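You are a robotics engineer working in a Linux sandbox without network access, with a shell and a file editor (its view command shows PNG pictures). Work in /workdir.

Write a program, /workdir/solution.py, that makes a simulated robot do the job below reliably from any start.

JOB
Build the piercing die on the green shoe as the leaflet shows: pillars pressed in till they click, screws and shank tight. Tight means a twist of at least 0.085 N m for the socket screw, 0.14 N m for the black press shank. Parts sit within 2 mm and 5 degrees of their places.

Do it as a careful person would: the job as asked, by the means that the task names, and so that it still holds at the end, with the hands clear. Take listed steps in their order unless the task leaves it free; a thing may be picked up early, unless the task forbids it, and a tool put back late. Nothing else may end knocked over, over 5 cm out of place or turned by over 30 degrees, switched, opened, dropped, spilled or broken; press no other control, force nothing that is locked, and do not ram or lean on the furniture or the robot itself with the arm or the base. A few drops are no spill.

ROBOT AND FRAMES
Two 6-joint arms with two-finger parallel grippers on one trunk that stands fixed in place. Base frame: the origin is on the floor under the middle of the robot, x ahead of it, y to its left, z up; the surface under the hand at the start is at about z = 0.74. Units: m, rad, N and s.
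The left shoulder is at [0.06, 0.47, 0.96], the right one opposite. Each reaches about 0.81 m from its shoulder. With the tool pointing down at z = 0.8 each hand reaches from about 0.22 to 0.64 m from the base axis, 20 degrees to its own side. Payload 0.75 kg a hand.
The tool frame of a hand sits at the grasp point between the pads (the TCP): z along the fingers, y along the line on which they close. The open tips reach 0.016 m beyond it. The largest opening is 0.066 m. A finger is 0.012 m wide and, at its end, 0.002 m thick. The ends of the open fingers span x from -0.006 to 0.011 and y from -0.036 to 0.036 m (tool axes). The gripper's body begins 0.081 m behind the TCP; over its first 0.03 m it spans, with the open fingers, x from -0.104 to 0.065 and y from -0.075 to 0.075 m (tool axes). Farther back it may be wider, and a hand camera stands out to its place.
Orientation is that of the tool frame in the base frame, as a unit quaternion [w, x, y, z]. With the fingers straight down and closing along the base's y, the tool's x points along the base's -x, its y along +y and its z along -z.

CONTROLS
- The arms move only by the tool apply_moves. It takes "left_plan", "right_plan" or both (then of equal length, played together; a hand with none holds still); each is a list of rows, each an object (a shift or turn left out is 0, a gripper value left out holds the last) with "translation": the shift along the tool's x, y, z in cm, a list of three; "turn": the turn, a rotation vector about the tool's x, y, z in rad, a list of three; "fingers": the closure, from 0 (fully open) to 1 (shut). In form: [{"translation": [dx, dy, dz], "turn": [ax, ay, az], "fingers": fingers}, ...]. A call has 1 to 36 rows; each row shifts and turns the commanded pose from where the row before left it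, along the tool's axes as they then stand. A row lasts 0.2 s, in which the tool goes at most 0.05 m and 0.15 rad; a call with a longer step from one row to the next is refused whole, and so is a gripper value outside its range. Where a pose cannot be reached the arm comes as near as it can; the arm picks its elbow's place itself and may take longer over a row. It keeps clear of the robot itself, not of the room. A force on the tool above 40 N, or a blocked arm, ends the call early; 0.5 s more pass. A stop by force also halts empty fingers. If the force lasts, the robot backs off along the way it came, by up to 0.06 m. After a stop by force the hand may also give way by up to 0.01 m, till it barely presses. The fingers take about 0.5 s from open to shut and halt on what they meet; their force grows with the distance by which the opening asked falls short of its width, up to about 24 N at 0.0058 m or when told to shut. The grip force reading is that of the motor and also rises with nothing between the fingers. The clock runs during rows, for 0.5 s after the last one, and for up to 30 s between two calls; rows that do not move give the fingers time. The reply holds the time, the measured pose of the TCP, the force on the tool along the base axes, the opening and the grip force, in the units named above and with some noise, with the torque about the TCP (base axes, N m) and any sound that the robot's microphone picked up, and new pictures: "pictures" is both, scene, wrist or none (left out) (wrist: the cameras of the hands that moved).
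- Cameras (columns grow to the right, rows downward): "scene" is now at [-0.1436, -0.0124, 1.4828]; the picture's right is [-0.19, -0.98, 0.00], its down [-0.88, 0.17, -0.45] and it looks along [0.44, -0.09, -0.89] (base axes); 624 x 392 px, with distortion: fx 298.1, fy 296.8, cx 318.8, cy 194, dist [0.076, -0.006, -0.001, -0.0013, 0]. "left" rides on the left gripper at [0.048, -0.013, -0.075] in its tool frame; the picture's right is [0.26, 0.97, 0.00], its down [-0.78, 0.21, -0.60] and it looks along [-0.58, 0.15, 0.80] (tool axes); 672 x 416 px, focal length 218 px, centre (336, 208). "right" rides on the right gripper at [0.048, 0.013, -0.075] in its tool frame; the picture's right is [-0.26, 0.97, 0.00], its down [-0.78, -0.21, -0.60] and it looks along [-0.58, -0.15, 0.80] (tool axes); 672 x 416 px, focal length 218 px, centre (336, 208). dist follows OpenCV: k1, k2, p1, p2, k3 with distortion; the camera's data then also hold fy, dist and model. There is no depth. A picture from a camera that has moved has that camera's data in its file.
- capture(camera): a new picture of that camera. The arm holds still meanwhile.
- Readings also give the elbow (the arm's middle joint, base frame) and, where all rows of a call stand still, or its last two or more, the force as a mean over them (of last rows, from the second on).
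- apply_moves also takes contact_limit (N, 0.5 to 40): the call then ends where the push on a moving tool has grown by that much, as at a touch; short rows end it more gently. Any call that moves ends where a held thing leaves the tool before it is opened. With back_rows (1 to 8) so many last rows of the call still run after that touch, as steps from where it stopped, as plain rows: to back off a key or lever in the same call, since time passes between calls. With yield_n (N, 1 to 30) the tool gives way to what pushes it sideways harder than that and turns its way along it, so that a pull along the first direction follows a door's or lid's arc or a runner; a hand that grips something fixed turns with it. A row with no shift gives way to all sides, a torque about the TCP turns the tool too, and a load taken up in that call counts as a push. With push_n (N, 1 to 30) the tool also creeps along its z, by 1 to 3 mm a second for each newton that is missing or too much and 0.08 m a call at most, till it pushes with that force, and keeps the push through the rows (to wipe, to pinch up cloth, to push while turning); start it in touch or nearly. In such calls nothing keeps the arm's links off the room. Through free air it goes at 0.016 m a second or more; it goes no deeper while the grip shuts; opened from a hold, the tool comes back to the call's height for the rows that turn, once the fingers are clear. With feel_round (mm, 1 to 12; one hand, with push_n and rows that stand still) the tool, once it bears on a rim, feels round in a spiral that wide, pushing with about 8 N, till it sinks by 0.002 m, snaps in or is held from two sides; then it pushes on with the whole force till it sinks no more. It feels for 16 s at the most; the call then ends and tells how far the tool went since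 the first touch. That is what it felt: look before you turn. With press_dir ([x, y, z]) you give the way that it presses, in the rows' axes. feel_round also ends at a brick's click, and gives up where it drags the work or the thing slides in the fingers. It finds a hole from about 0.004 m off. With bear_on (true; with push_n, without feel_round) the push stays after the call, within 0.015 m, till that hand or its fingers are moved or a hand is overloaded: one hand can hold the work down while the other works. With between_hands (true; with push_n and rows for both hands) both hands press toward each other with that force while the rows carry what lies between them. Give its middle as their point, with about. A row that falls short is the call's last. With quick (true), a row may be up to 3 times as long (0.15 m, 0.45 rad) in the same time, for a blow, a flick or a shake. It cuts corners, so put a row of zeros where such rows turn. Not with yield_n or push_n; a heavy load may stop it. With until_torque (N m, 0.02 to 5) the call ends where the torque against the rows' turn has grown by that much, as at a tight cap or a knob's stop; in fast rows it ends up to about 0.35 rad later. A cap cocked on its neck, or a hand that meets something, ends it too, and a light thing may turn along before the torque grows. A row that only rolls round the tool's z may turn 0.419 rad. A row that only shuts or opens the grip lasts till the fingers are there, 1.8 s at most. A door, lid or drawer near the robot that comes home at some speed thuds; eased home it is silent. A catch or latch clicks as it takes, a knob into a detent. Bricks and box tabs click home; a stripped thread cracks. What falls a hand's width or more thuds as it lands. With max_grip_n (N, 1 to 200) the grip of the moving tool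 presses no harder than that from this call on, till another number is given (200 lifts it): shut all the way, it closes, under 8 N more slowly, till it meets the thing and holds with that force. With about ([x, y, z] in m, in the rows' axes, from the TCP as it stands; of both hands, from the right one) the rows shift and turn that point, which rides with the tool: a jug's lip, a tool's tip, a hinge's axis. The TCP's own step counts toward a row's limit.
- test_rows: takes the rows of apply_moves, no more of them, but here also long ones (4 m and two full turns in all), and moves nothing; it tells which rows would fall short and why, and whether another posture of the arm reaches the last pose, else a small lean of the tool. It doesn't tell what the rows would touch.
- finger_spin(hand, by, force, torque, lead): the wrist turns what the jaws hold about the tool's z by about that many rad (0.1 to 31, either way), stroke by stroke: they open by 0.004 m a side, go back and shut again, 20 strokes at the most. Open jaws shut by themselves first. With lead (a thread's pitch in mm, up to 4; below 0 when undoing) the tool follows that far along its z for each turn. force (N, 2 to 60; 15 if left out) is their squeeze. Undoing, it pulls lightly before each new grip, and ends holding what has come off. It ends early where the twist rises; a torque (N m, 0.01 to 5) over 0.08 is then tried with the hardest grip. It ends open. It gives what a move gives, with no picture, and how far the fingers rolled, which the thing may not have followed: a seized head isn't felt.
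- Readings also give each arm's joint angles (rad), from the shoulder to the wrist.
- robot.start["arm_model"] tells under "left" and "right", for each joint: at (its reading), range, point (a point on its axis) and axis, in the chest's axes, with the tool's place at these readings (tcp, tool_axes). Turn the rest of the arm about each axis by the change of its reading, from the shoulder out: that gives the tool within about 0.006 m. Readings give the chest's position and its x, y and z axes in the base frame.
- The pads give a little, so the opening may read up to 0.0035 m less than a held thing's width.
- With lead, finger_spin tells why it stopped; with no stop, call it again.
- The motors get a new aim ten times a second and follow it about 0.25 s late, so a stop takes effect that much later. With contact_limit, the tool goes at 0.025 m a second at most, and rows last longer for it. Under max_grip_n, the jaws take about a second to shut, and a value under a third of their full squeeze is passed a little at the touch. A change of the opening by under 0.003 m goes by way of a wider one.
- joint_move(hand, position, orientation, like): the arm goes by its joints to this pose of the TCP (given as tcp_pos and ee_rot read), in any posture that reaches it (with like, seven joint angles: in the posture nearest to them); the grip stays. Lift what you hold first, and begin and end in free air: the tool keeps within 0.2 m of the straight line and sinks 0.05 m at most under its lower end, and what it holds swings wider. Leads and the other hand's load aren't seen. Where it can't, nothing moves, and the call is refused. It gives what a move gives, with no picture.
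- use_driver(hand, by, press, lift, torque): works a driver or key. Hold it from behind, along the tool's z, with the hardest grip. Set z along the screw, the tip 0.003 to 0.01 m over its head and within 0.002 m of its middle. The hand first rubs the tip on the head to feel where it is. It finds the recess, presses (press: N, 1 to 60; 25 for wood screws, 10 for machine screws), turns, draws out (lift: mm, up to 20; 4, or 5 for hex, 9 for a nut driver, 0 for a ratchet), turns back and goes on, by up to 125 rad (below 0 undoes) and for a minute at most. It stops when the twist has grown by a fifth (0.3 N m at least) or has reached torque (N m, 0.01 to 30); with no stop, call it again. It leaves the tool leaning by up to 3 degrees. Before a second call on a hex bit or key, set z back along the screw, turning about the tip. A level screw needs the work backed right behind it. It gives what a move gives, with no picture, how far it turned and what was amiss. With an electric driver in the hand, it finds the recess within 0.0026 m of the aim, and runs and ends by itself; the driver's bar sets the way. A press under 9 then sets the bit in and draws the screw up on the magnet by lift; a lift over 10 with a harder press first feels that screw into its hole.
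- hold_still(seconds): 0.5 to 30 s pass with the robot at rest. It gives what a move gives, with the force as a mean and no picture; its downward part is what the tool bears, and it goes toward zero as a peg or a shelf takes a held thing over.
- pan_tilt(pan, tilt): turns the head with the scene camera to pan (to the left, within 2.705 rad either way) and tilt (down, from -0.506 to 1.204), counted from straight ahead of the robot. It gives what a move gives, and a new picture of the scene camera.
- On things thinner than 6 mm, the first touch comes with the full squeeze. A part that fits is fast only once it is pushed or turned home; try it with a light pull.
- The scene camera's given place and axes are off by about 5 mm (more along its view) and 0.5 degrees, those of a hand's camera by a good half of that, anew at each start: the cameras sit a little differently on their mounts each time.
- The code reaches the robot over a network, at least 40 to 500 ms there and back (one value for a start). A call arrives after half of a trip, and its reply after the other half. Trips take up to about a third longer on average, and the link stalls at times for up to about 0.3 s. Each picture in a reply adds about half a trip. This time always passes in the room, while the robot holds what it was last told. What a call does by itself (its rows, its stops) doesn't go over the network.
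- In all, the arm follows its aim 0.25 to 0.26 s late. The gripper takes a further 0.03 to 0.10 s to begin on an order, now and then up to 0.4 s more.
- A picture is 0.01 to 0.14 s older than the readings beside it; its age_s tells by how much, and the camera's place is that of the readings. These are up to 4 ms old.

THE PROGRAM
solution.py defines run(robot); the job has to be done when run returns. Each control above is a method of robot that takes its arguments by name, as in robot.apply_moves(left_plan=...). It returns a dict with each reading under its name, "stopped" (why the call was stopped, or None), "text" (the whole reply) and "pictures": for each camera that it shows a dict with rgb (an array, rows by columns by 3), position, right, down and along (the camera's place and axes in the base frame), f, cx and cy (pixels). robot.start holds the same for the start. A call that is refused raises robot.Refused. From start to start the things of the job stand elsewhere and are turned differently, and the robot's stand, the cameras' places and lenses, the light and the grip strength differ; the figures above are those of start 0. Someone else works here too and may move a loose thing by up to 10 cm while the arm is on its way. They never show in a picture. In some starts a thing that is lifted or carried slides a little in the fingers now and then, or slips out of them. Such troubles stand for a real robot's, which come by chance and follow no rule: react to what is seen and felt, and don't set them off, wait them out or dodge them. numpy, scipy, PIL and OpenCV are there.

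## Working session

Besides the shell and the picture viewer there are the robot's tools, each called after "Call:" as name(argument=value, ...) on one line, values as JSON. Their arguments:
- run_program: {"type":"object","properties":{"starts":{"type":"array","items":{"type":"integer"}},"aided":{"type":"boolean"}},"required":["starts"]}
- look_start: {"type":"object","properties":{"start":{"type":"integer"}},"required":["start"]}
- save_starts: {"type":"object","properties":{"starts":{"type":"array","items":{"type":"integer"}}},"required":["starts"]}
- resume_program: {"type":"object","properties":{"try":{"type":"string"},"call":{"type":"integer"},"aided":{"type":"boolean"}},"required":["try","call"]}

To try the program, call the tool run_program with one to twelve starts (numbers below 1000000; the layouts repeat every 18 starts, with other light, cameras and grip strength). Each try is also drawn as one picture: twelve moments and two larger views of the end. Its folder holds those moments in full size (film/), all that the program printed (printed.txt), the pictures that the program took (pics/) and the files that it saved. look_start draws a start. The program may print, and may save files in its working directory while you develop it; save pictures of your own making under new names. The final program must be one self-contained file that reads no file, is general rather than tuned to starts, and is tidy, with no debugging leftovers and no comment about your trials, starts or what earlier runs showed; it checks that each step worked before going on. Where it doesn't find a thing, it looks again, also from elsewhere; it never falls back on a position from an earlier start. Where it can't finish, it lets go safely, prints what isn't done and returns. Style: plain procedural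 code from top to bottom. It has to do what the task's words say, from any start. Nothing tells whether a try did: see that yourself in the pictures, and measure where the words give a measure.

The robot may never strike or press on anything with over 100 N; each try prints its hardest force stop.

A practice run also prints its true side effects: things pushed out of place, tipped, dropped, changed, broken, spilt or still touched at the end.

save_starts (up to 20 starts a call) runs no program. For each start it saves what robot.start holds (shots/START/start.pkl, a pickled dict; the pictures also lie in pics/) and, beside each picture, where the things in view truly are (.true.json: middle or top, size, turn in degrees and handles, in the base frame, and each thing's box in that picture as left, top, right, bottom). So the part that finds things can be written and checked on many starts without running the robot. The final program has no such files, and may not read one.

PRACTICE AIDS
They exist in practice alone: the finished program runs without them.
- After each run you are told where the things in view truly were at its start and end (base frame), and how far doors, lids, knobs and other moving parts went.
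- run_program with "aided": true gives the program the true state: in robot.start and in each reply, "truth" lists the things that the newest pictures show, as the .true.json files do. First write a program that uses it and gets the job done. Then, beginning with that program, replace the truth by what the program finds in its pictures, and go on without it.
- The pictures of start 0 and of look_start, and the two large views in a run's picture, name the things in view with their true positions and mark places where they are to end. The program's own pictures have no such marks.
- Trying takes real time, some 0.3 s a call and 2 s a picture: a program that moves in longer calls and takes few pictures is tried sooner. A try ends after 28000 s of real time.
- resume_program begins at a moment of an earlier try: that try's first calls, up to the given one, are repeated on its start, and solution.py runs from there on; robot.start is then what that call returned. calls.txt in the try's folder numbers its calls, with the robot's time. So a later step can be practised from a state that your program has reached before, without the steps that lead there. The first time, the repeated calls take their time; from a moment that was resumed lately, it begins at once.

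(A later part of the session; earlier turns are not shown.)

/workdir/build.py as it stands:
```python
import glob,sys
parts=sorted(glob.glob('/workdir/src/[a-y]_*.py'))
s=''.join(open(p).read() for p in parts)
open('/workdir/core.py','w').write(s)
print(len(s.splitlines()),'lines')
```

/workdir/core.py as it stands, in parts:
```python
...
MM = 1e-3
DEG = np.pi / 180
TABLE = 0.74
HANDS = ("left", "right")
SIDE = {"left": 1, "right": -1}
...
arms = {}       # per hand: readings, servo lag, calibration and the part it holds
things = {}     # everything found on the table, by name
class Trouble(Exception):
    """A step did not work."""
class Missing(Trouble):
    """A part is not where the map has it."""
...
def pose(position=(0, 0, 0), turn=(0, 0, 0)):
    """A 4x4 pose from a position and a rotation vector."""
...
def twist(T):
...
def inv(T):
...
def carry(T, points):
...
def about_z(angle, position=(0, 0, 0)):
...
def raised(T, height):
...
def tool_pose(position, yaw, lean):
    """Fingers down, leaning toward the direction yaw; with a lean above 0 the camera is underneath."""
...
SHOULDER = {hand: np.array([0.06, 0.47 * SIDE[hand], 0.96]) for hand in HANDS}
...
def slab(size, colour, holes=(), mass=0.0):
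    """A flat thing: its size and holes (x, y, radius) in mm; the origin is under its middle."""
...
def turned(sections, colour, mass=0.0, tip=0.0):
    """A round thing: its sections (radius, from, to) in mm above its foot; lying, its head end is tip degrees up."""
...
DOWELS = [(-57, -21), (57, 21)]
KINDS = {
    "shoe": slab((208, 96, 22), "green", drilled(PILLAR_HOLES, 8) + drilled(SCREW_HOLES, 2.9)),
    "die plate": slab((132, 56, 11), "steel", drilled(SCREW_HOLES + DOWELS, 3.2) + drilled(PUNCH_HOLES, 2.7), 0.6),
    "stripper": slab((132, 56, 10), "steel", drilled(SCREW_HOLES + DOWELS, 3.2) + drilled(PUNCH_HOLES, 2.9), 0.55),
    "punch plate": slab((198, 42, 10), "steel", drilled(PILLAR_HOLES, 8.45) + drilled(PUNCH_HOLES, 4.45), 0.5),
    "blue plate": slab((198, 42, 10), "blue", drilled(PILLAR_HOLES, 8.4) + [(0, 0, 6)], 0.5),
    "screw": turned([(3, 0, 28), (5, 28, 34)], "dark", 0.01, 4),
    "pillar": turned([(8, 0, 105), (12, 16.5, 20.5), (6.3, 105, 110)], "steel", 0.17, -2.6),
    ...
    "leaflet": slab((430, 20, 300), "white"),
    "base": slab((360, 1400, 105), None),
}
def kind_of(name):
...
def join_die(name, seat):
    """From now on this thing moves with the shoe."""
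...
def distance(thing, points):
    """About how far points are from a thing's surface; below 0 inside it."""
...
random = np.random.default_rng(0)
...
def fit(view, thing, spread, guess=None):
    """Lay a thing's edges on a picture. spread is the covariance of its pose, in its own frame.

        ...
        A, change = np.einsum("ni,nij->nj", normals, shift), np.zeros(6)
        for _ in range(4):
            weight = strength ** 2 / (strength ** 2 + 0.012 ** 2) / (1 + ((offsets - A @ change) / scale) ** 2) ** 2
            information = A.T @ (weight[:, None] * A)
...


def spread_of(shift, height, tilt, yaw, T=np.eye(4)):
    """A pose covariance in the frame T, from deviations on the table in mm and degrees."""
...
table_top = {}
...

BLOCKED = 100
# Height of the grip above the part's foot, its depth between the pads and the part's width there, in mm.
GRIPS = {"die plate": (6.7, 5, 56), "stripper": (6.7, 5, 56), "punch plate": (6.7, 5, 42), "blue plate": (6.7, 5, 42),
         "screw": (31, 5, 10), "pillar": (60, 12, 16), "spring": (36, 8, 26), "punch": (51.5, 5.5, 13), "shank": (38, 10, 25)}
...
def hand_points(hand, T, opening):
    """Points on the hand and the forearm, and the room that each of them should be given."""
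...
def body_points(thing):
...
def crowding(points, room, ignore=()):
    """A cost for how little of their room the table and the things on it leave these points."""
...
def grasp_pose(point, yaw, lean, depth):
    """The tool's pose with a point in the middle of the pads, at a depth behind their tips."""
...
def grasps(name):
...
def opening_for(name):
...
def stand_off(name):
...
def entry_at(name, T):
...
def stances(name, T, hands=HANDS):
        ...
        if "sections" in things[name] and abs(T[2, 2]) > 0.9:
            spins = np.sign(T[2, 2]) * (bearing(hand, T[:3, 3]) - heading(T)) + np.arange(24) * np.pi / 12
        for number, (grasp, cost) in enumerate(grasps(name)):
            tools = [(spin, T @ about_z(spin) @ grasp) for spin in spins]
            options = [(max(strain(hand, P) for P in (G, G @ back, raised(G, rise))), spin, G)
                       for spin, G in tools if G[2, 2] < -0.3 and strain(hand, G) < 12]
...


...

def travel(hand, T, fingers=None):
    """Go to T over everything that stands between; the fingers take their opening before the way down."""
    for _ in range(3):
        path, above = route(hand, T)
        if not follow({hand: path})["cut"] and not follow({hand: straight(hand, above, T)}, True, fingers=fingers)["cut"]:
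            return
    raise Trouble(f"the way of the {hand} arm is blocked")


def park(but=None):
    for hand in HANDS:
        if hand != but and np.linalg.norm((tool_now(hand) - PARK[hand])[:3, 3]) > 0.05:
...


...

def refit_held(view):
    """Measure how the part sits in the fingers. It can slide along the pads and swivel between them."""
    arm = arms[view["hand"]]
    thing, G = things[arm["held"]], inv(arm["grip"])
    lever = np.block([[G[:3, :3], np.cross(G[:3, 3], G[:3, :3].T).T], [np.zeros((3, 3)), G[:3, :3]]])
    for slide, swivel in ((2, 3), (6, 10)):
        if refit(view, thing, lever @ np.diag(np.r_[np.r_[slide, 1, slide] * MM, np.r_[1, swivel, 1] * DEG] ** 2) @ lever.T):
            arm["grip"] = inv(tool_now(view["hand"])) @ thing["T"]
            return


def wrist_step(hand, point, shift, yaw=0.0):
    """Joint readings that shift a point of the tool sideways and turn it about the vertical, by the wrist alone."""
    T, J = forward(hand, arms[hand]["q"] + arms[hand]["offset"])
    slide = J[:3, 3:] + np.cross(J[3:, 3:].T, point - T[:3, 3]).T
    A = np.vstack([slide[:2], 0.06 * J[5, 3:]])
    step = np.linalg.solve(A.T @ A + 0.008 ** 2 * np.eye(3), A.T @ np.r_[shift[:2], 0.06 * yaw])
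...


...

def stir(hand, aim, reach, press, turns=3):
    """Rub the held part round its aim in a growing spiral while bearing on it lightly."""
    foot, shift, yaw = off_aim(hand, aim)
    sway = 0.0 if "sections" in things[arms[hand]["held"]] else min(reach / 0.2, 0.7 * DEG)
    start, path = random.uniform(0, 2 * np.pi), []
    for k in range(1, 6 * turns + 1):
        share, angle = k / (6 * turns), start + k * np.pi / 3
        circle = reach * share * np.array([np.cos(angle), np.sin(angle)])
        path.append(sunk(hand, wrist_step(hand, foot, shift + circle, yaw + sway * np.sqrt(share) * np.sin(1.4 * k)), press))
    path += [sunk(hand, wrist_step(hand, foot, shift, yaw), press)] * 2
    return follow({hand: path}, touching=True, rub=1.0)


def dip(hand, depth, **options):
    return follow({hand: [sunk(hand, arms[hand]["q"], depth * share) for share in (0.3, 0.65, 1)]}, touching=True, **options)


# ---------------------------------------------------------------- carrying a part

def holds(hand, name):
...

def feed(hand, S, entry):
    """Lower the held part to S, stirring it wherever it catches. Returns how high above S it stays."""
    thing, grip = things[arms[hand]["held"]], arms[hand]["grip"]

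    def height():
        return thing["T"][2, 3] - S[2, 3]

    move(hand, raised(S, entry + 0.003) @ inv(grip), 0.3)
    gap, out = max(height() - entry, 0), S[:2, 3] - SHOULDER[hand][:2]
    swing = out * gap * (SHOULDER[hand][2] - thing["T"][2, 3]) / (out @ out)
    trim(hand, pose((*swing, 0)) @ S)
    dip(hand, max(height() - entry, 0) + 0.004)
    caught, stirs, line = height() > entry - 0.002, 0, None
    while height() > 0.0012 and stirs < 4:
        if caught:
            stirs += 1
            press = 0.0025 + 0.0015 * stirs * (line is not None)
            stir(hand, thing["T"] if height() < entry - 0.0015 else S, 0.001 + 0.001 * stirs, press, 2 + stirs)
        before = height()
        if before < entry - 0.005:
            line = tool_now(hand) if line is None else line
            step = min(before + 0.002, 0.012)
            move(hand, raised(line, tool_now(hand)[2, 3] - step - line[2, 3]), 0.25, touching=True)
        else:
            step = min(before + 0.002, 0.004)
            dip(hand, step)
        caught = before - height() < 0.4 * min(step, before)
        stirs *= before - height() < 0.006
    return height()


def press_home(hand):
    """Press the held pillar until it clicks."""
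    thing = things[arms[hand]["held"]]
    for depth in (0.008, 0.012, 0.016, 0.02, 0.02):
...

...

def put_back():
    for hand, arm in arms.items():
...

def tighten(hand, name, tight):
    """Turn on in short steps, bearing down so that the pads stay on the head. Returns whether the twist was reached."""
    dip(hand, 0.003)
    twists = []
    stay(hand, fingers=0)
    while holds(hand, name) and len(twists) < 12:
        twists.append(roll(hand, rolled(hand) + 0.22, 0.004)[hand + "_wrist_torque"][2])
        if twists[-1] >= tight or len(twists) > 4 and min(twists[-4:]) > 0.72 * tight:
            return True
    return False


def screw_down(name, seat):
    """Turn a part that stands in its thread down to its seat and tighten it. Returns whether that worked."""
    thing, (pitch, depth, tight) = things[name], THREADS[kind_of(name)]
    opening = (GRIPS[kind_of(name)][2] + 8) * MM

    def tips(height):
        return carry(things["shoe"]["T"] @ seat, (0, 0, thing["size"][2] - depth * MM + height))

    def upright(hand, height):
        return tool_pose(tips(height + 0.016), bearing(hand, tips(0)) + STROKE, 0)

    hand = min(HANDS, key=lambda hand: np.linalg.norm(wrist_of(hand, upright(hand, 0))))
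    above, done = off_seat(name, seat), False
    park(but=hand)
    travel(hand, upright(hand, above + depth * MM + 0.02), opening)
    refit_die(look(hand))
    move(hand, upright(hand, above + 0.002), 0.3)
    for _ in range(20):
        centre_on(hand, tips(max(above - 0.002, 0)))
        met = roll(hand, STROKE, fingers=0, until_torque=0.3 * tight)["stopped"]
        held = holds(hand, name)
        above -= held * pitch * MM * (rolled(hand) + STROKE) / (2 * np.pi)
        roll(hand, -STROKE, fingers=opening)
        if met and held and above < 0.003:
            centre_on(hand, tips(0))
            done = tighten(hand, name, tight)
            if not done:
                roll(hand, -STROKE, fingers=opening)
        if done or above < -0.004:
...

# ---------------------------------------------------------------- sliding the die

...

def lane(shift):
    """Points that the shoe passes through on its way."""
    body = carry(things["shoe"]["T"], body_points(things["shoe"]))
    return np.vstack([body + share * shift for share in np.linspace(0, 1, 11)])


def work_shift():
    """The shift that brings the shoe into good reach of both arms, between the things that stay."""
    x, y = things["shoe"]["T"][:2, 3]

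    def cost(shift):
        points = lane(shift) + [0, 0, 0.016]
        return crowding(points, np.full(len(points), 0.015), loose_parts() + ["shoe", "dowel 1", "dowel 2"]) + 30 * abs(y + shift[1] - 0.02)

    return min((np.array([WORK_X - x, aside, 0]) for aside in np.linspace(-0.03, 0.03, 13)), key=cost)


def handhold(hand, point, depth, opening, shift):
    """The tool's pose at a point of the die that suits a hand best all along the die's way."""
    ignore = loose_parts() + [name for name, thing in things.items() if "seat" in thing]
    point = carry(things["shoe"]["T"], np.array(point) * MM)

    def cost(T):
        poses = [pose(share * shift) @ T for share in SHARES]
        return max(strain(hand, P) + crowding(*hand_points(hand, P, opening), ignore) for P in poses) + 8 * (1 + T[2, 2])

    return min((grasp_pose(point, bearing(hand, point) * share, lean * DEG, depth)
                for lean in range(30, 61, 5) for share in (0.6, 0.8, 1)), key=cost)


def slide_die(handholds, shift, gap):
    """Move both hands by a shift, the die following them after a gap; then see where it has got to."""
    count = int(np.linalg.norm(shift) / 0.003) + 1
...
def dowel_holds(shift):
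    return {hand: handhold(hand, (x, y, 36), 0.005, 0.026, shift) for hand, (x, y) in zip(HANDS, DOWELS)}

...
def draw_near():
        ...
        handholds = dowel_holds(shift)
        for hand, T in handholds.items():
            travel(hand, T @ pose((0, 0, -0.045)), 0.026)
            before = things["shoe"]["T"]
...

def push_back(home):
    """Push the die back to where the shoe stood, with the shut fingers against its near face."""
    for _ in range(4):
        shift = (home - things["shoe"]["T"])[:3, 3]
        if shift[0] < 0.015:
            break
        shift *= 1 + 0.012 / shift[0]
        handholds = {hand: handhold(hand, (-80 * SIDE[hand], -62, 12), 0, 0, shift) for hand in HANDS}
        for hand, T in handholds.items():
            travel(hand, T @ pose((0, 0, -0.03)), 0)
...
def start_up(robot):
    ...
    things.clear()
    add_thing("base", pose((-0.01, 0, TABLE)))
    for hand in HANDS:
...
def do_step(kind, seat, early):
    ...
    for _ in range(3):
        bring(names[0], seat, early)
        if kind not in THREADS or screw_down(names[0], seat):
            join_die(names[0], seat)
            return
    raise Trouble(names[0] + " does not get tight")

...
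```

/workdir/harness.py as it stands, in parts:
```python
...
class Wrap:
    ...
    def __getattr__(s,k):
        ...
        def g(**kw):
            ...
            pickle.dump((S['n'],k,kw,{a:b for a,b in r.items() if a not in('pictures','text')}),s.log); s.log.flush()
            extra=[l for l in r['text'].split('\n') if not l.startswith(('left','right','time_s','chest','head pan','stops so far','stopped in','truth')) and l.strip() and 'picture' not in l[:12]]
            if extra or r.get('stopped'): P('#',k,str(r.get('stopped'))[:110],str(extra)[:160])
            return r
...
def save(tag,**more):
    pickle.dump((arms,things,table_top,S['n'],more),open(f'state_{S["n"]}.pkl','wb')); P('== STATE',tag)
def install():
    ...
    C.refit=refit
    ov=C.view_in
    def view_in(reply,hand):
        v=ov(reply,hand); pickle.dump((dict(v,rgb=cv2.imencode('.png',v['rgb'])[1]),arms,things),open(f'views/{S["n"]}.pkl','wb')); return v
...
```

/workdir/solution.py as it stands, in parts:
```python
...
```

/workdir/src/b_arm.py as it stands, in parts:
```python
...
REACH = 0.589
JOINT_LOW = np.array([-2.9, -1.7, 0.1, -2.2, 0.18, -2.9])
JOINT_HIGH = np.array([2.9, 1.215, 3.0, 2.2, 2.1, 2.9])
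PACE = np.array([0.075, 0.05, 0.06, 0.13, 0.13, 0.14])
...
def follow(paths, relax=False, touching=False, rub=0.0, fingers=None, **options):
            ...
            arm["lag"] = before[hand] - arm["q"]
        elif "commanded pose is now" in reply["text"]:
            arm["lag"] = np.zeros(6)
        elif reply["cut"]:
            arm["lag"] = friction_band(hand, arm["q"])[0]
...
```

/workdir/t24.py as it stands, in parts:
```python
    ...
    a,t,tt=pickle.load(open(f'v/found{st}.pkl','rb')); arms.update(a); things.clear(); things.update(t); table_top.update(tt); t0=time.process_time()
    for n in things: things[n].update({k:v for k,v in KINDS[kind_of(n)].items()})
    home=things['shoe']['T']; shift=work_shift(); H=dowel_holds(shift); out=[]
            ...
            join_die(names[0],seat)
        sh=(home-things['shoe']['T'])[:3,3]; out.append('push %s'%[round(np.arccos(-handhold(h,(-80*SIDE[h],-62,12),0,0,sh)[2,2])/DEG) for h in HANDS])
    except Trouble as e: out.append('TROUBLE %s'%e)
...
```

View /workdir/v/a.png

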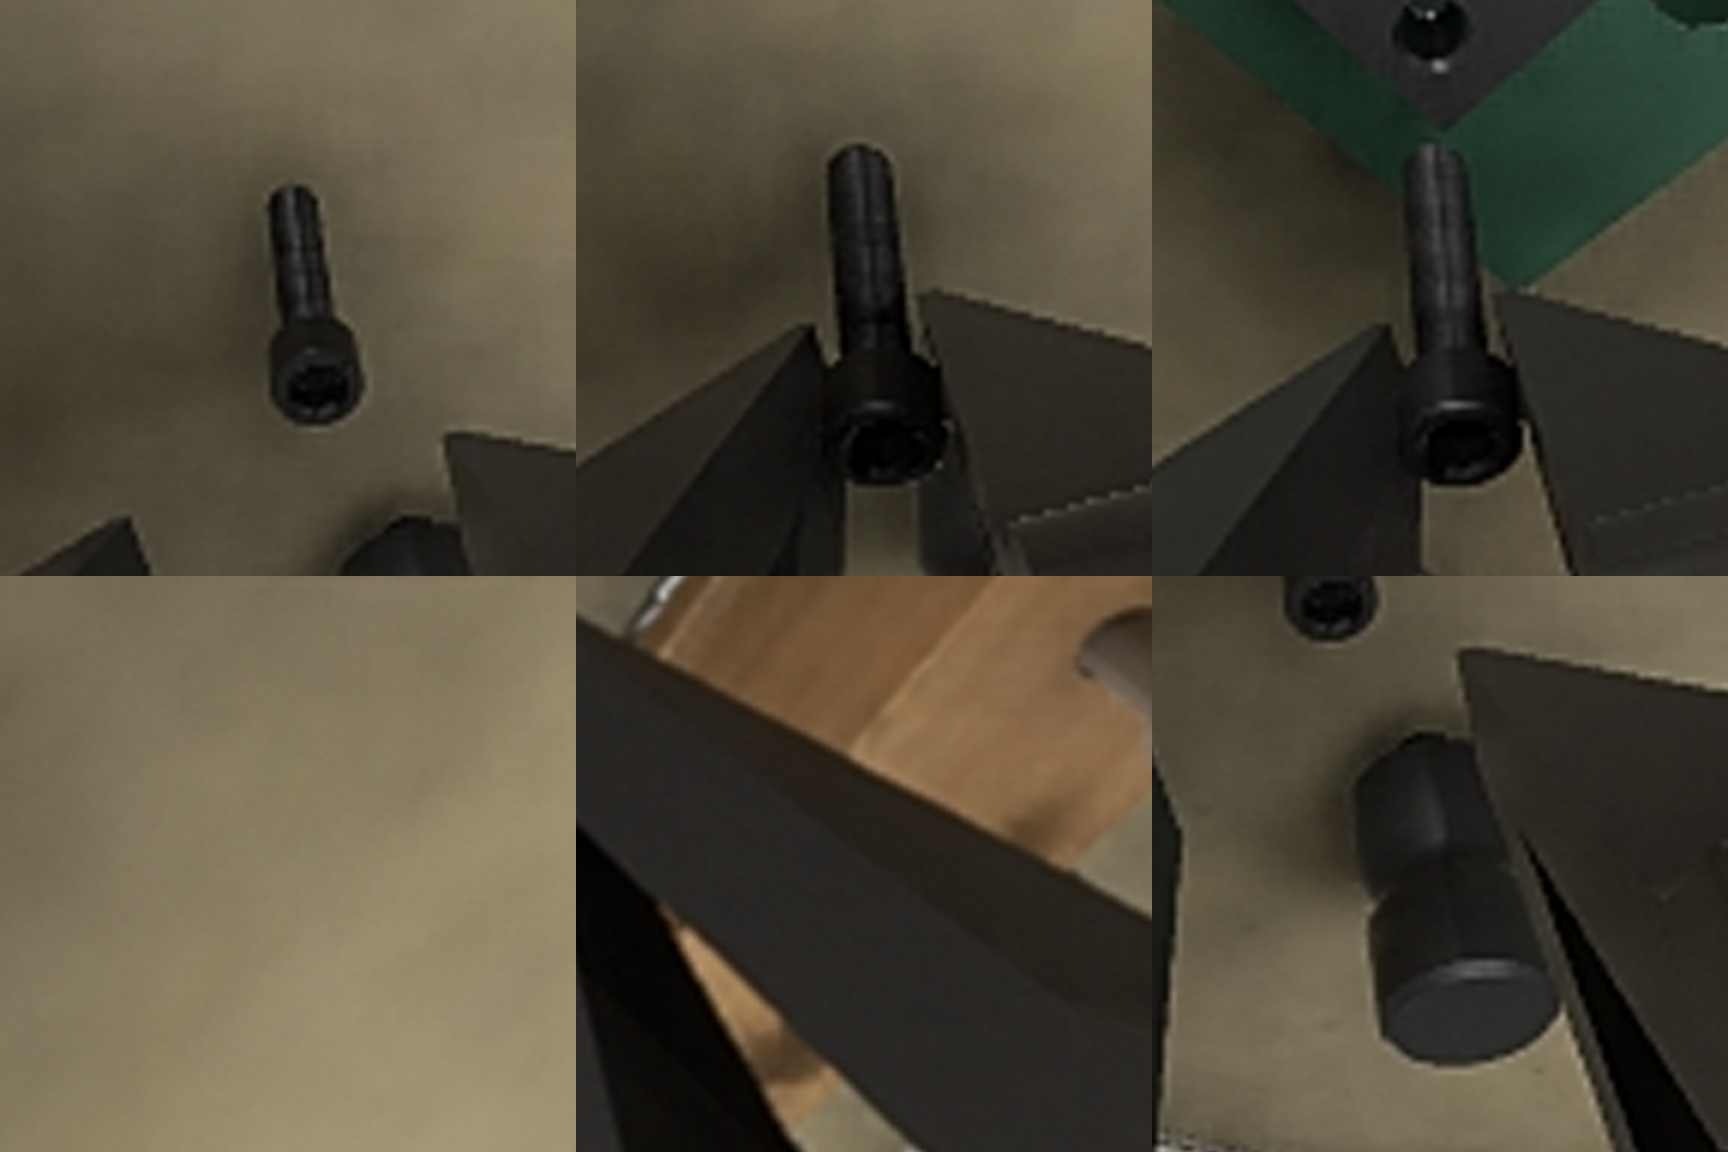

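```bash
cd /workdir; cat > t26.py <<'E'
from vw import *
from harness import six
def lever_of(G): return np.block([[G[:3,:3],np.cross(G[:3,3],G[:3,:3].T).T],[np.zeros((3,3)),G[:3,:3]]])
for secs in ([(3,0,28),(5,28,34)],[(2.4,0,.6),(3,.6,28),(5,28,34)],[(2.2,0,.8),(2.9,.8,28),(5,28,33.5),(4.5,33.5,34)],[(2,0,1),(2.85,1,28),(5,28,33.5),(4.5,33.5,34)],[(2.85,1,28),(5,28,33.7)]):
    print(secs); K=turned(secs,'dark')
    for run,n0,n1 in (('030_start7',121,128),('030_start13',123,127)):
        v=load_view(run,n0); t=things['screw 2']; t.update(K); T0=t['T']; r=fit(v,t,spread_of(3,.7,.3,2,T0)); D=r['T']@inv(T0)
        # what the program took
        t.update(KINDS['screw']); D0=fit(v,t,spread_of(3,.7,.3,2,T0))['T']@inv(T0)
        v=load_view(run,n1); t=things['screw 2']; t.update(K); T=t['T'].copy(); T[:3,3]+=(D@T0-D0@T0)[:3,3]; t['T']=T
        L=lever_of(inv(T)@tool_now(v['hand'])); r2=fit(v,t,L@np.diag(np.r_[np.r_[2,1,2]*MM,np.r_[1,3,1]*DEG]**2)@L.T)
        print('  stand %.2f'%r['score'],six(twist(inv(T0)@r['T']))[:3],'held %.2f'%r2['score'],six(twist(inv(T)@r2['T'])))
E
python t26.py
```

```text
[(3, 0, 28), (5, 28, 34)]
  stand 0.88 [-0.1  0.8 -0.1] held 0.91 [ 1.4 -0.  -0.5  0.2 -1.9 -0. ]
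  stand 0.73 [-1.4  1.2 -0.1] held 0.92 [ 1.9 -0.1 -0.7 -0.2 -1.9  0. ]
[(2.4, 0, 0.6), (3, 0.6, 28), (5, 28, 34)]
  stand 0.90 [ 0.3  0.8 -0.1] held 0.91 [ 0.4  0.1 -0.5  0.3 -1.  -0. ]
  stand 0.78 [-0.8  1.2 -0.1] held 0.91 [ 0.9  0.1 -0.8 -0.1 -1.   0. ]
[(2.2, 0, 0.8), (2.9, 0.8, 28), (5, 28, 33.5), (4.5, 33.5, 34)]
  stand 0.88 [ 0.2  0.8 -0.1] held 0.88 [-0.3  0.2  0.3  0.4 -0.4 -0. ]
  stand 0.80 [-0.9  1.3 -0.1] held 0.86 [ 0.2  0.   0.  -0.  -0.3  0. ]
[(2, 0, 1), (2.85, 1, 28), (5, 28, 33.5), (4.5, 33.5, 34)]
  stand 0.88 [ 0.1  0.8 -0. ] held 0.89 [-0.6  0.2  0.4  0.4 -0.1 -0. ]
  stand 0.79 [-0.8  1.4 -0.1] held 0.87 [-0.1 -0.   0.2 -0.  -0.2  0. ]
[(2.85, 1, 28), (5, 28, 33.7)]
  stand 0.94 [ 0.1  0.8 -0.1] held 0.91 [-0.3  0.2  0.2  0.4 -0.4 -0. ]
  stand 0.71 [-1.2  1.  -0.1] held 0.93 [ 0.3  0.4  0.   0.1 -0.5  0. ]
```

```bash
cd /workdir; wc -l runs/02[679]*/out.txt; grep -v "^   fit" runs/029_start7/out.txt | cut -c1-170 | head -50; sed -n '1,200p' runs/029_start7/solution.py | cut -c1-200 | head -50
```

```text
   34 runs/026_start7/out.txt
   25 runs/027_start7/out.txt
   49 runs/029_start7/out.txt
  108 total
{'stopped': None, 'text': "left hand would fall short: row 20, 21, 22, 23, 24, 25, 26, 27, 28, 29, 30, 31, 32, 33, 34, 35 (row 20: the arm would meet the robot's body; sh
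0.05 0.77 -50 0 left hand would fall short: row 20, 21, 22, 23, 24, 25, 26, 27, 28, 29, 30, 31, 32, 33, 34, 35 (row 20: the arm would meet the robot's body; short by 0.00
0.05 0.77 40 0 left hand would fall short: row 21, 22, 23, 24, 25, 26, 27, 28, 29, 30, 31, 32, 33, 34, 35 (row 21: the arm would meet the robot's body; short by 0.007 m a
0.05 0.77 -140 0 left hand would fall short: row 21, 22, 23, 24, 25, 26, 27, 28, 29, 30, 31, 32, 33, 34, 35 (row 21: the arm would meet the robot's body; short by 0.006 m
0.05 0.77 130 0 left hand would fall short: row 1, 2, 3, 4, 5, 6, 7, 8, 9, 10, 11, 12, 13, 14, 15, 16, 17, 18, 19, 20, 21, 22, 23, 24, 25, 26, 27, 28, 29, 30, 31, 32, 33,
0.05 0.77 -50 -20 left hand would fall short: row 22, 23, 24, 25, 26, 27, 28, 29, 30, 31, 32, 33, 34, 35 (row 22: the arm would meet the robot's body; short by 0.004 m an
0.05 0.77 -90 20 left hand would fall short: row 18, 19, 20, 21, 22, 23, 24, 25, 26, 27, 28, 29, 30, 31, 32, 33, 34, 35 (row 18: the arm would meet the robot's body; shor
0.05 0.77 -90 40 left hand would fall short: row 17, 18, 19, 20, 21, 22, 23, 24, 25, 26, 27, 28, 29, 30, 31, 32, 33, 34, 35 (row 17: the arm would meet the robot's body; 
0.05 0.77 0 -20 left hand would fall short: row 30, 31, 32, 33, 34, 35 (row 30: the arm would meet the robot's body; short by 0.005 m and 0.0 rad; no clear posture reache
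0.05 0.8 -50 0 left hand would fall short: row 22, 23, 24, 25, 26, 27, 28, 29, 30, 31, 32, 33, 34, 35 (row 22: the arm would meet the robot's body; short by 0.008 m and 0
0.05 0.8 40 0 left hand would fall short: row 23, 24, 25, 26, 27, 28, 29, 30, 31, 32, 33, 34, 35 (row 23: the arm would meet the robot's body; short by 0.007 m and 0.0 ra
0.05 0.8 -140 0 left hand would fall short: row 22, 23, 24, 25, 26, 27, 28, 29, 30, 31, 32, 33, 34, 35 (row 22: the arm would meet the robot's body; short by 0.004 m and 
0.05 0.8 130 0 left hand would fall short: row 1, 2, 3, 4, 5, 6, 7, 8, 9, 10, 11, 12, 13, 14, 15, 16, 17, 18, 19, 20, 21, 22, 23, 24, 25, 26, 27, 28, 29, 30, 31, 32, 33, 
0.05 0.8 -50 -20 left hand would fall short: row 23, 24, 25, 26, 27, 28, 29, 30, 31, 32, 33, 34, 35 (row 23: the arm would meet the robot's body; short by 0.003 m and 0.0
0.05 0.8 -90 20 left hand would fall short: row 21, 22, 23, 24, 25, 26, 27, 28, 29, 30, 31, 32, 33, 34, 35 (row 21: the arm would meet the robot's body; short by 0.006 m 
0.05 0.8 -90 40 left hand would fall short: row 21, 22, 23, 24, 25, 26, 27, 28, 29, 30, 31, 32, 33, 34, 35 (row 21: the arm would meet the robot's body; short by 0.008 m 
0.05 0.8 0 -20 left hand would fall short: row 30, 31, 32, 33, 34, 35 (row 30: the arm would meet the robot's body; short by 0.008 m and 0.0 rad; no clear posture reaches
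0.25 0.77 -50 0 left hand would fall short: row 20, 21, 22, 23, 24, 25, 26, 27, 28, 29, 30, 31, 32, 33, 34, 35 (row 20: the arm would meet the robot's body; short by 0.00
0.25 0.77 40 0 left hand would fall short: row 21, 22, 23, 24, 25, 26, 27, 28, 29, 30, 31, 32, 33, 34, 35 (row 21: the arm would meet the robot's body; short by 0.007 m a
0.25 0.77 -140 0 left hand would fall short: row 21, 22, 23, 24, 25, 26, 27, 28, 29, 30, 31, 32, 33, 34, 35 (row 21: the arm would meet the robot's body; short by 0.006 m
0.25 0.77 130 0 left hand would fall short: row 18, 19, 20, 21, 22, 23, 24, 25, 26, 27, 28, 29, 30, 31, 32, 33, 34, 35 (row 18: joint 6 at its end (1 is at the shoulder);
0.25 0.77 -50 -20 left hand would fall short: row 22, 23, 24, 25, 26, 27, 28, 29, 30, 31, 32, 33, 34, 35 (row 22: the arm would meet the robot's body; short by 0.004 m an
0.25 0.77 -90 20 left hand would fall short: row 18, 19, 20, 21, 22, 23, 24, 25, 26, 27, 28, 29, 30, 31, 32, 33, 34, 35 (row 18: the arm would meet the robot's body; shor
0.25 0.77 -90 40 left hand would fall short: row 17, 18, 19, 20, 21, 22, 23, 24, 25, 26, 27, 28, 29, 30, 31, 32, 33, 34, 35 (row 17: the arm would meet the robot's body; 
0.25 0.77 0 -20 left hand would fall short: row 30, 31, 32, 33, 34, 35 (row 30: the arm would meet the robot's body; short by 0.005 m and 0.0 rad; no clear posture reache
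0.25 0.8 -50 0 left hand would fall short: row 22, 23, 24, 25, 26, 27, 28, 29, 30, 31, 32, 33, 34, 35 (row 22: the arm would meet the robot's body; short by 0.008 m and 0
0.25 0.8 40 0 left hand would fall short: row 23, 24, 25, 26, 27, 28, 29, 30, 31, 32, 33, 34, 35 (row 23: the arm would meet the robot's body; short by 0.007 m and 0.0 ra
0.25 0.8 -140 0 left hand would fall short: row 22, 23, 24, 25, 26, 27, 28, 29, 30, 31, 32, 33, 34, 35 (row 22: the arm would meet the robot's body; short by 0.004 m and 
0.25 0.8 130 0 left hand would fall short: row 16, 17, 18, 19, 20, 21, 22, 23, 24, 25, 26, 27, 28, 29, 30, 31, 32, 33, 34, 35 (row 16: joint 6 at its end (1 is at the sho
0.25 0.8 -50 -20 left hand would fall short: row 23, 24, 25, 26, 27, 28, 29, 30, 31, 32, 33, 34, 35 (row 23: the arm would meet the robot's body; short by 0.004 m and 0.0
0.25 0.8 -90 20 left hand would fall short: row 21, 22, 23, 24, 25, 26, 27, 28, 29, 30, 31, 32, 33, 34, 35 (row 21: the arm would meet the robot's body; short by 0.006 m 
0.25 0.8 -90 40 left hand would fall short: row 21, 22, 23, 24, 25, 26, 27, 28, 29, 30, 31, 32, 33, 34, 35 (row 21: the arm would meet the robot's body; short by 0.008 m 
0.25 0.8 0 -20 left hand would fall short: row 30, 31, 32, 33, 34, 35 (row 30: the arm would meet the robot's body; short by 0.008 m and 0.0 rad; no clear posture reaches
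0.42 0.77 -50 0 left hand would fall short: row 20, 21, 22, 23, 24, 25, 26, 27, 28, 29, 30, 31, 32, 33, 34, 35 (row 20: the arm would meet the robot's body; short by 0.00
0.42 0.77 40 0 left hand would fall short: row 21, 22, 23, 24, 25, 26, 27, 28, 29, 30, 31, 32, 33, 34, 35 (row 21: the arm would meet the robot's body; short by 0.007 m a
0.42 0.77 -140 0 left hand would fall short: row 21, 22, 23, 24, 25, 26, 27, 28, 29, 30, 31, 32, 33, 34, 35 (row 21: the arm would meet the robot's body; short by 0.006 m
0.42 0.77 130 0 left hand would fall short: row 17, 18, 19, 20, 21, 22, 23, 24, 25, 26, 27, 28, 29, 30, 31, 32, 33, 34, 35 (row 17: the arm would meet the robot's body; s
0.42 0.77 -50 -20 left hand would fall short: row 22, 23, 24, 25, 26, 27, 28, 29, 30, 31, 32, 33, 34, 35 (row 22: the arm would meet the robot's body; short by 0.003 m an
0.42 0.77 -90 20 left hand would fall short: row 18, 19, 20, 21, 22, 23, 24, 25, 26, 27, 28, 29, 30, 31, 32, 33, 34, 35 (row 18: the arm would meet the robot's body; shor
0.42 0.77 -90 40 left hand would fall short: row 17, 18, 19, 20, 21, 22, 23, 24, 25, 26, 27, 28, 29, 30, 31, 32, 33, 34, 35 (row 17: the arm would meet the robot's body; 
0.42 0.77 0 -20 left hand would fall short: row 30, 31, 32, 33, 34, 35 (row 30: the arm would meet the robot's body; short by 0.007 m and 0.0 rad; no clear posture reache
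0.42 0.8 -50 0 left hand would fall short: row 22, 23, 24, 25, 26, 27, 28, 29, 30, 31, 32, 33, 34, 35 (row 22: the arm would meet the robot's body; short by 0.007 m and 0
0.42 0.8 40 0 left hand would fall short: row 23, 24, 25, 26, 27, 28, 29, 30, 31, 32, 33, 34, 35 (row 23: the arm would meet the robot's body; short by 0.007 m and 0.0 ra
0.42 0.8 -140 0 left hand would fall short: row 22, 23, 24, 25, 26, 27, 28, 29, 30, 31, 32, 33, 34, 35 (row 22: the arm would meet the robot's body; short by 0.004 m and 
0.42 0.8 130 0 left hand would fall short: row 20, 21, 22, 23, 24, 25, 26, 27, 28, 29, 30, 31, 32, 33, 34, 35 (row 20: the arm would meet the robot's body; short by 0.006
0.42 0.8 -50 -20 left hand would fall short: row 23, 24, 25, 26, 27, 28, 29, 30, 31, 32, 33, 34, 35 (row 23: the arm would meet the robot's body; short by 0.003 m and 0.0
0.42 0.8 -90 20 left hand would fall short: row 20, 21, 22, 23, 24, 25, 26, 27, 28, 29, 30, 31, 32, 33, 34, 35 (row 20: the arm would meet the robot's body; short by 0.00
0.42 0.8 -90 40 left hand would fall short: row 19, 20, 21, 22, 23, 24, 25, 26, 27, 28, 29, 30, 31, 32, 33, 34, 35 (row 19: the arm would meet the robot's body; short by 
0.42 0.8 0 -20 left hand would fall short: row 30, 31, 32, 33, 34, 35 (row 30: the arm would meet the robot's body; short by 0.008 m and 0.0 rad; no clear posture reaches
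import sys; sys.path.insert(0,'/workdir')
from xl import *
def run(robot):
    begin(robot,7); h='left'; goto(h,tool_pose((.35,.2,.95),-.7,0)); sync(h)
    A=forward(h,arms[h]['q']+arms[h]['lag'])[0]; first=True; out=[]
    for y in (.05,.25,.42):
      for z in (.77,.80):
        for yaw,lean in ((-50,0),(40,0),(-140,0),(130,0),(-50,-20),(-90,20),(-90,40),(0,-20)):
            T0=tool_pose((.33,y,z),yaw*DEG,lean*DEG); d=twist(inv(A)@T0)
            rows=[{'translation':(d[:3]*100).tolist(),'turn':d[3:].tolist()}]+[{'translation':(T0[:3,:3].T@[-.5,0,0]).tolist()}]*34
            r=robot.test_rows(left_plan=rows)
            if first: print(r); first=False
            print(y,z,yaw,lean,r['text'][:230].replace('\n',' | '))
    # side view of the left gripper
    goto(h,tool_pose((.36,.08,.92),-np.pi/2,0)); 
    for k,yaw in enumerate((-90,0,90)):
        goto(h,tool_pose((.36,.1,.93),yaw*DEG,0))
        if not k: goto('right',tool_pose((.36,-.12,1.0),-np.pi/2,-40*DEG)@pose(turn=(0,0,0)) if 0 else tool_pose((.36,-.1,.96),np.pi/2,35*DEG))
        snap('right')
```

```bash
cd /workdir; cat > t25.py <<'E'
from dev import *
a,t,tt,n,more=pickle.load(open('runs/030_start7/state_557.pkl','rb')); arms.update(a); things.update(t); table_top.update(tt)
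shift=(more['home']-things['shoe']['T'])[:3,3]; shift*=1+.012/shift[0]; print(shift)
hand='left'; ignore = loose_parts() + [name for name, thing in things.items() if "seat" in thing]
point=carry(things['shoe']['T'],np.array((-80,-62,12))*MM)
for lean in range(20,61,10):
  for share in (.3,.6,1):
    T=grasp_pose(point,bearing(hand,point)*share,lean*DEG,0); pts,room=hand_points(hand,T,0); d={m:distance(o,pts).min()*1e3 for m,o in things.items() if m not in ignore}; m=min(d,key=d.get)
    print(lean,share,inverse(hand,T),'%.1f %.1f'%(strain(hand,T),crowding(pts,room,ignore)),m,round(d[m]),[round(strain(hand,pose(s*shift)@T)+crowding(*hand_points(hand,pose(s*shift)@T,0),ignore)) for s in SHARES])
E
python t25.py
```

```text
[0.07 0.04 0.  ]
20 0.3 [ 1.13  0.5   1.99 -0.54  0.49  1.33] 1.2 1.9 base 8 [3, 1, 1, 1, 2, 2, 2]
20 0.6 [ 1.08  0.47  2.05 -0.45  0.36  0.91] 2.4 0.1 base 14 [3, 2, 3, 3, 3, 3, 2]
20 1 [ 1.01  0.46  2.08  0.04  0.27 -0.01] 3.0 0.0 base 24 [3, 3, 3, 3, 3, 3, 3]
30 0.3 [ 1.2   0.5   2.08 -1.06  0.47  1.89] 2.8 113.5 base -5 [116, 6, 3, 4, 4, 5, 5]Traceback (most recent call last):
  File "/workdir/t25.py", line 9, in <module>
    print(lean,share,inverse(hand,T),'%.1f %.1f'%(strain(hand,T),crowding(pts,room,ignore)),m,round(d[m]),[round(strain(hand,pose(s*shift)@T)+crowding(*hand_points(hand,pose(s*shift)@T,0),ignore)) for s in SHARES])
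                                                                                                           ~~~~~^^^^^^^^^^^^^^^^^^^^^^^^^^^^^^^^^^^^^^^^^^^^^^^^^^^^^^^^^^^^^^^^^^^^^^^^^^^^^^^^^^^^
OverflowError: cannot convert float infinity to integer
```

```bash
cd /workdir; python - <<'E'
def sub(f,a,b):
    s=open(f).read(); assert s.count(a)==1,(f,a,s.count(a)); open(f,'w').write(s.replace(a,b))
def between(f,a,b,new):
    s=open(f).read(); i=s.index(a); j=s.index(b,i); open(f,'w').write(s[:i]+new+s[j:])
B,Cc,F,G,H,I=['src/'+x+'.py' for x in('b_arm','c_parts','f_plan','g_hands','h_carry','i_job')]
sub(B,'''        elif "commanded pose is now" in reply["text"]:
            arm["lag"] = np.zeros(6)
''','')
sub(B,"0.18, -2.9])","0.18, -2.99])"); sub(B,"2.1, 2.9])","2.1, 2.99])")
sub(Cc,'turned([(3, 0, 28), (5, 28, 34)]','turned([(2.2, 0, 0.8), (2.9, 0.8, 28), (5, 28, 33.7)]')
sub(Cc,'slab((360, 1400, 105), None)','slab((360, 1400, 150), None)')
sub(I,'pose((-0.01, 0, TABLE))','pose((-0.006, 0, TABLE))')
sub(F,'np.arange(24) * np.pi / 12','np.arange(48) * np.pi / 24')
sub(F,'''            tools = [(spin, T @ about_z(spin) @ grasp) for spin in spins]
''','''            tools = zip(spins, spun @ grasp)
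''')
sub(F,'''        for number, (grasp, cost) in enumerate(grasps(name)):
''','''        spun = np.array([T @ about_z(spin) for spin in spins])
        for number, (grasp, cost) in enumerate(grasps(name)):
''')
sub(F,'BLOCKED = 100\n','BLOCKED = 100\nSLENDER = ("screw", "punch")     # held by a thin head, they swivel between the pads under a small side force\n')
between(G,'def travel','def park','''def travel(hand, T, fingers=None):
    """Go to T over everything that stands between; the fingers take their opening before the way down."""
    for _ in range(3):
        path, above = route(hand, T)
        if not follow({hand: path})["cut"] and not follow({hand: straight(hand, above, T)}, True, fingers=fingers)["cut"]:
            return
        reset_command(hand, raised(tool_now(hand), 0.01))
    raise Trouble(f"the way of the {hand} arm is blocked")


''')
between(G,'def refit_held','def wrist_step','''def refit_held(view):
    """Measure how the part sits in the fingers. It can slide along the pads and swivel between them."""
    arm = arms[view["hand"]]
    thing, G = things[arm["held"]], inv(arm["grip"])
    lever = np.block([[G[:3, :3], np.cross(G[:3, 3], G[:3, :3].T).T], [np.zeros((3, 3)), G[:3, :3]]])
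    best = dict(T=thing["T"], score=0.4)
    for slide, swivel in ((0.7, 1), (2.5, 4), (7, 14)):
        result = fit(view, thing, lever @ np.diag(np.r_[np.r_[slide, 1, slide] * MM, np.r_[1, swivel, 1] * DEG] ** 2) @ lever.T)
        best = result if result["score"] > best["score"] + 0.08 else best
        if best["score"] > 0.8:
            break
    thing["T"] = best["T"]
    arm["grip"] = inv(tool_now(view["hand"])) @ thing["T"]


''')
between(G,'def stir','def dip','''def stir(hand, aim, reach, press, turns=3):
    """Rub the held part round its aim in a growing spiral while bearing on it lightly.

    A slender part is rubbed only along the line on which the fingers close, where it cannot swivel."""
    foot, shift, yaw = off_aim(hand, aim)
    name, across = arms[hand]["held"], tool_now(hand)[:2, 1]
    sway = 0.0 if "sections" in things[name] else min(reach / 0.2, 0.7 * DEG)
    start, path = random.uniform(0, 2 * np.pi), []
    for k in range(1, 6 * turns + 1):
        share, angle = k / (6 * turns), start + k * np.pi / 3
        circle = reach * share * np.array([np.cos(angle), np.sin(angle)])
        if kind_of(name) in SLENDER:
            circle = across * (across @ circle)
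        path.append(sunk(hand, wrist_step(hand, foot, shift + circle, yaw + sway * np.sqrt(share) * np.sin(1.4 * k)), press))
    path += [sunk(hand, wrist_step(hand, foot, shift, yaw), press)] * 2
    return follow({hand: path}, touching=True, rub=1.0)


''')
between(H,'def feed','def press_home','''def feed(hand, S, entry):
    """Lower the held part to S, stirring it wherever it catches. Returns how high above S it stays."""
    name, grip = arms[hand]["held"], arms[hand]["grip"]
    thing, slender = things[name], kind_of(name) in SLENDER

    def height():
        return thing["T"][2, 3] - S[2, 3]

    move(hand, raised(S, entry + 0.004) @ inv(grip), 0.3)
    gap, out = max(height() - entry, 0), S[:2, 3] - SHOULDER[hand][:2]
    swing = out * gap * (SHOULDER[hand][2] - thing["T"][2, 3]) / (out @ out)
    trim(hand, pose((*swing, 0)) @ S)
    dip(hand, max(height() - entry, 0) + 0.003)
    caught, stirs, line = height() > entry - 0.002, 0, None
    while height() > 0.0012 and stirs < (2 if slender else 4) + (not caught):
        if caught:
            stirs += 1
            reach = 0.001 + stirs * (0.0005 if slender else 0.001)
            press = 0.0025 + 0.0015 * stirs * (line is not None)
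            stir(hand, thing["T"] if height() < entry - 0.003 else S, reach, press, 1 + stirs + (not slender))
        before = height()
        if before < entry - 0.005:
            line = tool_now(hand) if line is None else line
            step = min(before + 0.002, 0.008 if slender else 0.012)
            move(hand, raised(line, tool_now(hand)[2, 3] - step - line[2, 3]), 0.25, touching=True)
        else:
            step = min(before + 0.002, 0.004)
            dip(hand, step)
        caught = before - height() < 0.4 * min(step, before)
        stirs *= before - height() < 0.005
    return height()


''')
between(H,'    for _ in range(4):\n        entry = entry_at','def put_back','''    for aside in np.array([0, 1.3, -1.3, 0, 2.6, -2.6]) * MM * (kind_of(name) in SLENDER):
        entry = entry_at(name, place())
        hover = raised(place(), entry + 0.02) @ inv(arms[hand]["grip"])
        if strain(hand, hover) + crowding(*hand_points(hand, hover, arms[hand]["opening"]), [name]) > BLOCKED:
            raise Trouble(name + " has turned too far in the fingers")
        travel(hand, hover)
        view = look(hand)
        refit_held(view)
        if on_die:
            refit_die(view)
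        aim = pose(aside * np.cross(hover[:3, 1], (0, 0, 1))) @ place()
        if feed(hand, aim, entry) < 0.003 and (kind_of(name) != "pillar" or not on_die or press_home(hand)):
            break
        draw_out(hand, place())
    else:
        raise Trouble(name + " does not go in")
    withdraw(hand, opening_for(name), stand_off(name))
    thing["T"], view = place(), look(hand)
    if on_die:
        refit_die(view)
        thing["T"] = place()
    if not refit(view, thing, spread_of(0.7 if on_die else 2, 4 if on_die else 0.7, 1, 1, thing["T"])):
        raise Missing(name + " is not seen where it was put")


''')
between(I,'def tighten','# ---------------------------------------------------------------- sliding','''def tighten(hand, name, tight):
    """Turn on in steps, bearing down so that the pads stay on the head. Returns whether the twist was reached."""
    stay(hand, fingers=0)
    twists = [0.0]
    while holds(hand, name) and rolled(hand) < STROKE:
        met = twists[-1] > 0.55 * tight
        twists.append(roll(hand, min(rolled(hand) + (0.22 if met else 0.6), STROKE + 0.2), 0.003 * met)[hand + "_wrist_torque"][2])
        if min(twists[-2:]) >= tight or min(twists[-4:]) > 0.72 * tight:
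            return True
    return False


def screw_down(name, seat):
    """Turn a part that stands in its thread down to its seat and tighten it. Returns whether that worked."""
    thing, (pitch, depth, tight) = things[name], THREADS[kind_of(name)]
    opening = (GRIPS[kind_of(name)][2] + 8) * MM

    def tips(height):
        return carry(things["shoe"]["T"] @ seat, (0, 0, thing["size"][2] - depth * MM + height))

    def upright(hand, height):
        return tool_pose(tips(height + 0.016), bearing(hand, tips(0)) + STROKE, 0)

    hand = min(HANDS, key=lambda hand: np.linalg.norm(wrist_of(hand, upright(hand, 0))))
    above, misses, done = off_seat(name, seat), 0, False
    park(but=hand)
    travel(hand, upright(hand, above + depth * MM + 0.02), opening)
    refit_die(look(hand))
    move(hand, upright(hand, above + 0.002), 0.3)
    while not done and misses < 2 and above > -4 * pitch * MM:
        centre_on(hand, tips(max(above - 0.002, 0)))
        if above > 1.2 * pitch * MM:
            above *= roll(hand, STROKE, fingers=0)[hand + "_wrist_torque"][2] < 0.72 * tight
        else:
            done = tighten(hand, name, tight)
        misses = 0 if holds(hand, name) else misses + 1
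        above -= pitch * MM * (rolled(hand) + STROKE) / (2 * np.pi)
        if not done:
            roll(hand, -STROKE, fingers=opening)
    withdraw(hand, opening, stand_off(name))
    view = look(hand)
    refit_die(view)
    thing["T"] = things["shoe"]["T"] @ seat
    if not refit(view, thing, spread_of(0.5, 3, 0.7, 0.01)) and not done:
        raise Missing(name + " is not in its thread")
    return done and off_seat(name, seat) < 0.002


''')
between(I,'def lane','def slide_die','''def lane(shift):
    """Points that the shoe passes through when it is drawn near by a shift and pushed straight back."""
    body = carry(things["shoe"]["T"], body_points(things["shoe"]))
    return np.vstack([body + shift * (share, aside, 0) for share in np.linspace(0, 1, 11) for aside in (share, 1.0 * (share > 0.1))])


def work_shift():
    """The shift that brings the shoe into good reach of both arms, between the things that stay."""
    x, y = things["shoe"]["T"][:2, 3]

    def cost(shift):
        points = lane(shift) + [0, 0, 0.016]
        tight = crowding(points, np.full(len(points), 0.015), loose_parts() + ["shoe", "dowel 1", "dowel 2"])
        return tight + 30 * max(abs(y + shift[1]) - 0.04, 0) + 10 * abs(shift[1])

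    return min((np.array([WORK_X - x, aside, 0]) for aside in np.linspace(-0.025, 0.025, 11)), key=cost)


def handhold(hand, point, depth, opening, shift, leans):
    """The tool's pose at a point of the die that suits a hand best all along the die's way."""
    ignore = loose_parts() + [name for name, thing in things.items() if "seat" in thing]
    point = carry(things["shoe"]["T"], np.array(point) * MM)

    def cost(T):
        poses = [pose(share * shift) @ T for share in SHARES]
        return max(strain(hand, P) + crowding(*hand_points(hand, P, opening), ignore) for P in poses) + 8 * (1 + T[2, 2])

    return min((grasp_pose(point, bearing(hand, point) * share, lean * DEG, depth)
                for lean in leans for share in (0.3, 0.6, 0.8, 1)), key=cost)


''')
sub(I,'''    return {hand: handhold(hand, (x, y, 36), 0.005, 0.026, shift) for hand, (x, y) in zip(HANDS, DOWELS)}''','''    return {hand: handhold(hand, (x, y, 36), 0.005, 0.026, shift, range(30, 61, 5)) for hand, (x, y) in zip(HANDS, DOWELS)}''')
between(I,'def push_back','        for hand, T in handholds.items():\n            travel(hand, T @ pose((0, 0, -0.03))','''def push_back(home):
    """Push the die straight back to where the shoe stood, with the shut fingers against its near face."""
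    for _ in range(4):
        way = (home - things["shoe"]["T"])[0, 3]
        if way < 0.025:
            break
        shift = np.array([way + 0.003, 0, 0])
        handholds = {hand: handhold(hand, (-80 * SIDE[hand], -62, 12), 0, 0, shift, range(15, 61, 5)) for hand in HANDS}
''')
sub(I,'''        bring(names[0], seat, early)
        if kind not in THREADS or screw_down(names[0], seat):
            join_die(names[0], seat)
            return
''','''        bring(names[0], seat, early)
        if kind not in THREADS or screw_down(names[0], seat):
            join_die(names[0], seat)
            return
''')
# harness
sub('harness.py',"""if extra or r.get('stopped')""","""extra+=[l for l in r['text'].split('\\n') if 'out of reach' in l]
            if r['time_s']-S.get('t_step',r['time_s'])>S.get('cap',420): raise SystemExit('step too long')
            if extra or r.get('stopped')""")
sub('harness.py',"P('== STATE',tag)","P('== STATE',tag); S['t_step']=S['t'] or 1e9")
sub('harness.py',"    ov=C.view_in\n","""    oh=C.refit_held
    def refit_held(view):
        n=arms[view['hand']]['held']; T0=things[n]['T']; sc=[]; f=C.fit
        def ff(*a): r=f(*a); sc.append('%.2f'%r['score']); return r
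        C.fit=ff; oh(view); C.fit=f; d=twist(inv(T0)@things[n]['T']); d[:3]=(things[n]['T']-T0)[:3,3]
        P('held',n,*sc,six(d),true_of(n))
    C.refit_held=refit_held
    ov=C.view_in
""")
sub('harness.py',"if not l.startswith(","if 'out of reach' not in l and not l.startswith(")
E
python build.py; sed -i 's/-80\*SIDE\[h\],-62,12),0,0,sh)/-80*SIDE[h],-62,12),0,0,sh*[1,0,0],range(15,61,5))/' t24.py; sed -i "s/    for n in things: things\[n\].update/    things['base']['T']=pose((-.006,0,TABLE))\n    for n in things: things[n].update/" t24.py; (timeout 250 python -u t24.py 2 7 > v/p1.txt 2>&1 &) ; timeout 250 python -u t24.py 5 6 > v/p2.txt 2>&1; sleep 5; cat v/p1.txt v/p2.txt
```

```text
1719 lines
== 2 [0.5  0.05] shift [-0.16 -0.01] [30, 30] ['spring 1', 'spring 2', 'screw 1']
spring 1 l c0.0 lean 0 -> [0.44 0.47] | spring 2 l c0.2 lean 0 -> [0.36 0.4 ] | screw 1 l c0.1 lean -5 -> [0.36 0.5 ] | die plate l c0.5 lean 0 | stripper l c0.3 lean 0 | screw 1 l c0.0 lean -5 | screw 2 r c0.0 lean 0 | pillar 2 l c0.3 lean 15 | pillar 1 l c0.0 lean 0 | spring 1 l c0.1 lean -5 | spring 2 l c0.8 lean -20 | punch plate r c1.1 lean 10 | punch 4 l c0.1 lean 10 | punch 1 l c0.0 lean 0 | punch 3 l c0.0 lean 0 | punch 2 l c0.0 lean 0 | blue plate r c1.0 lean 15 | TROUBLE no hand can get at shank 152s
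== 7 [0.4  0.05] shift [-0.06 -0.02] [30, 30] ['spring 1', 'screw 2']
== 5 [ 0.55 -0.06] shift [-0.21  0.01] [30, 30] ['spring 2']
spring 2 r c0.0 lean 0 -> [ 0.44 -0.48] | die plate l c1.2 lean 10 | stripper l c0.9 lean 10 | screw 2 r c0.1 lean 10 | screw 1 r c3.7 lean 35 | pillar 2 l c1.0 lean 30 | pillar 1 l c0.0 lean 0 | spring 2 r c0.7 lean 15 | spring 1 r c0.1 lean -5 | punch plate r c0.3 lean 0 | punch 2 l c0.5 lean 25 | punch 1 l c0.2 lean 20 | punch 3 l c0.8 lean 25 | punch 4 l c2.6 lean 30 | blue plate r c0.3 lean 0 | shank r c5.8 lean 25 | push [15, 15] 118s
== 6 [ 0.44 -0.05] shift [-0.1  0. ] [30, 30] ['spring 1', 'spring 2']
```

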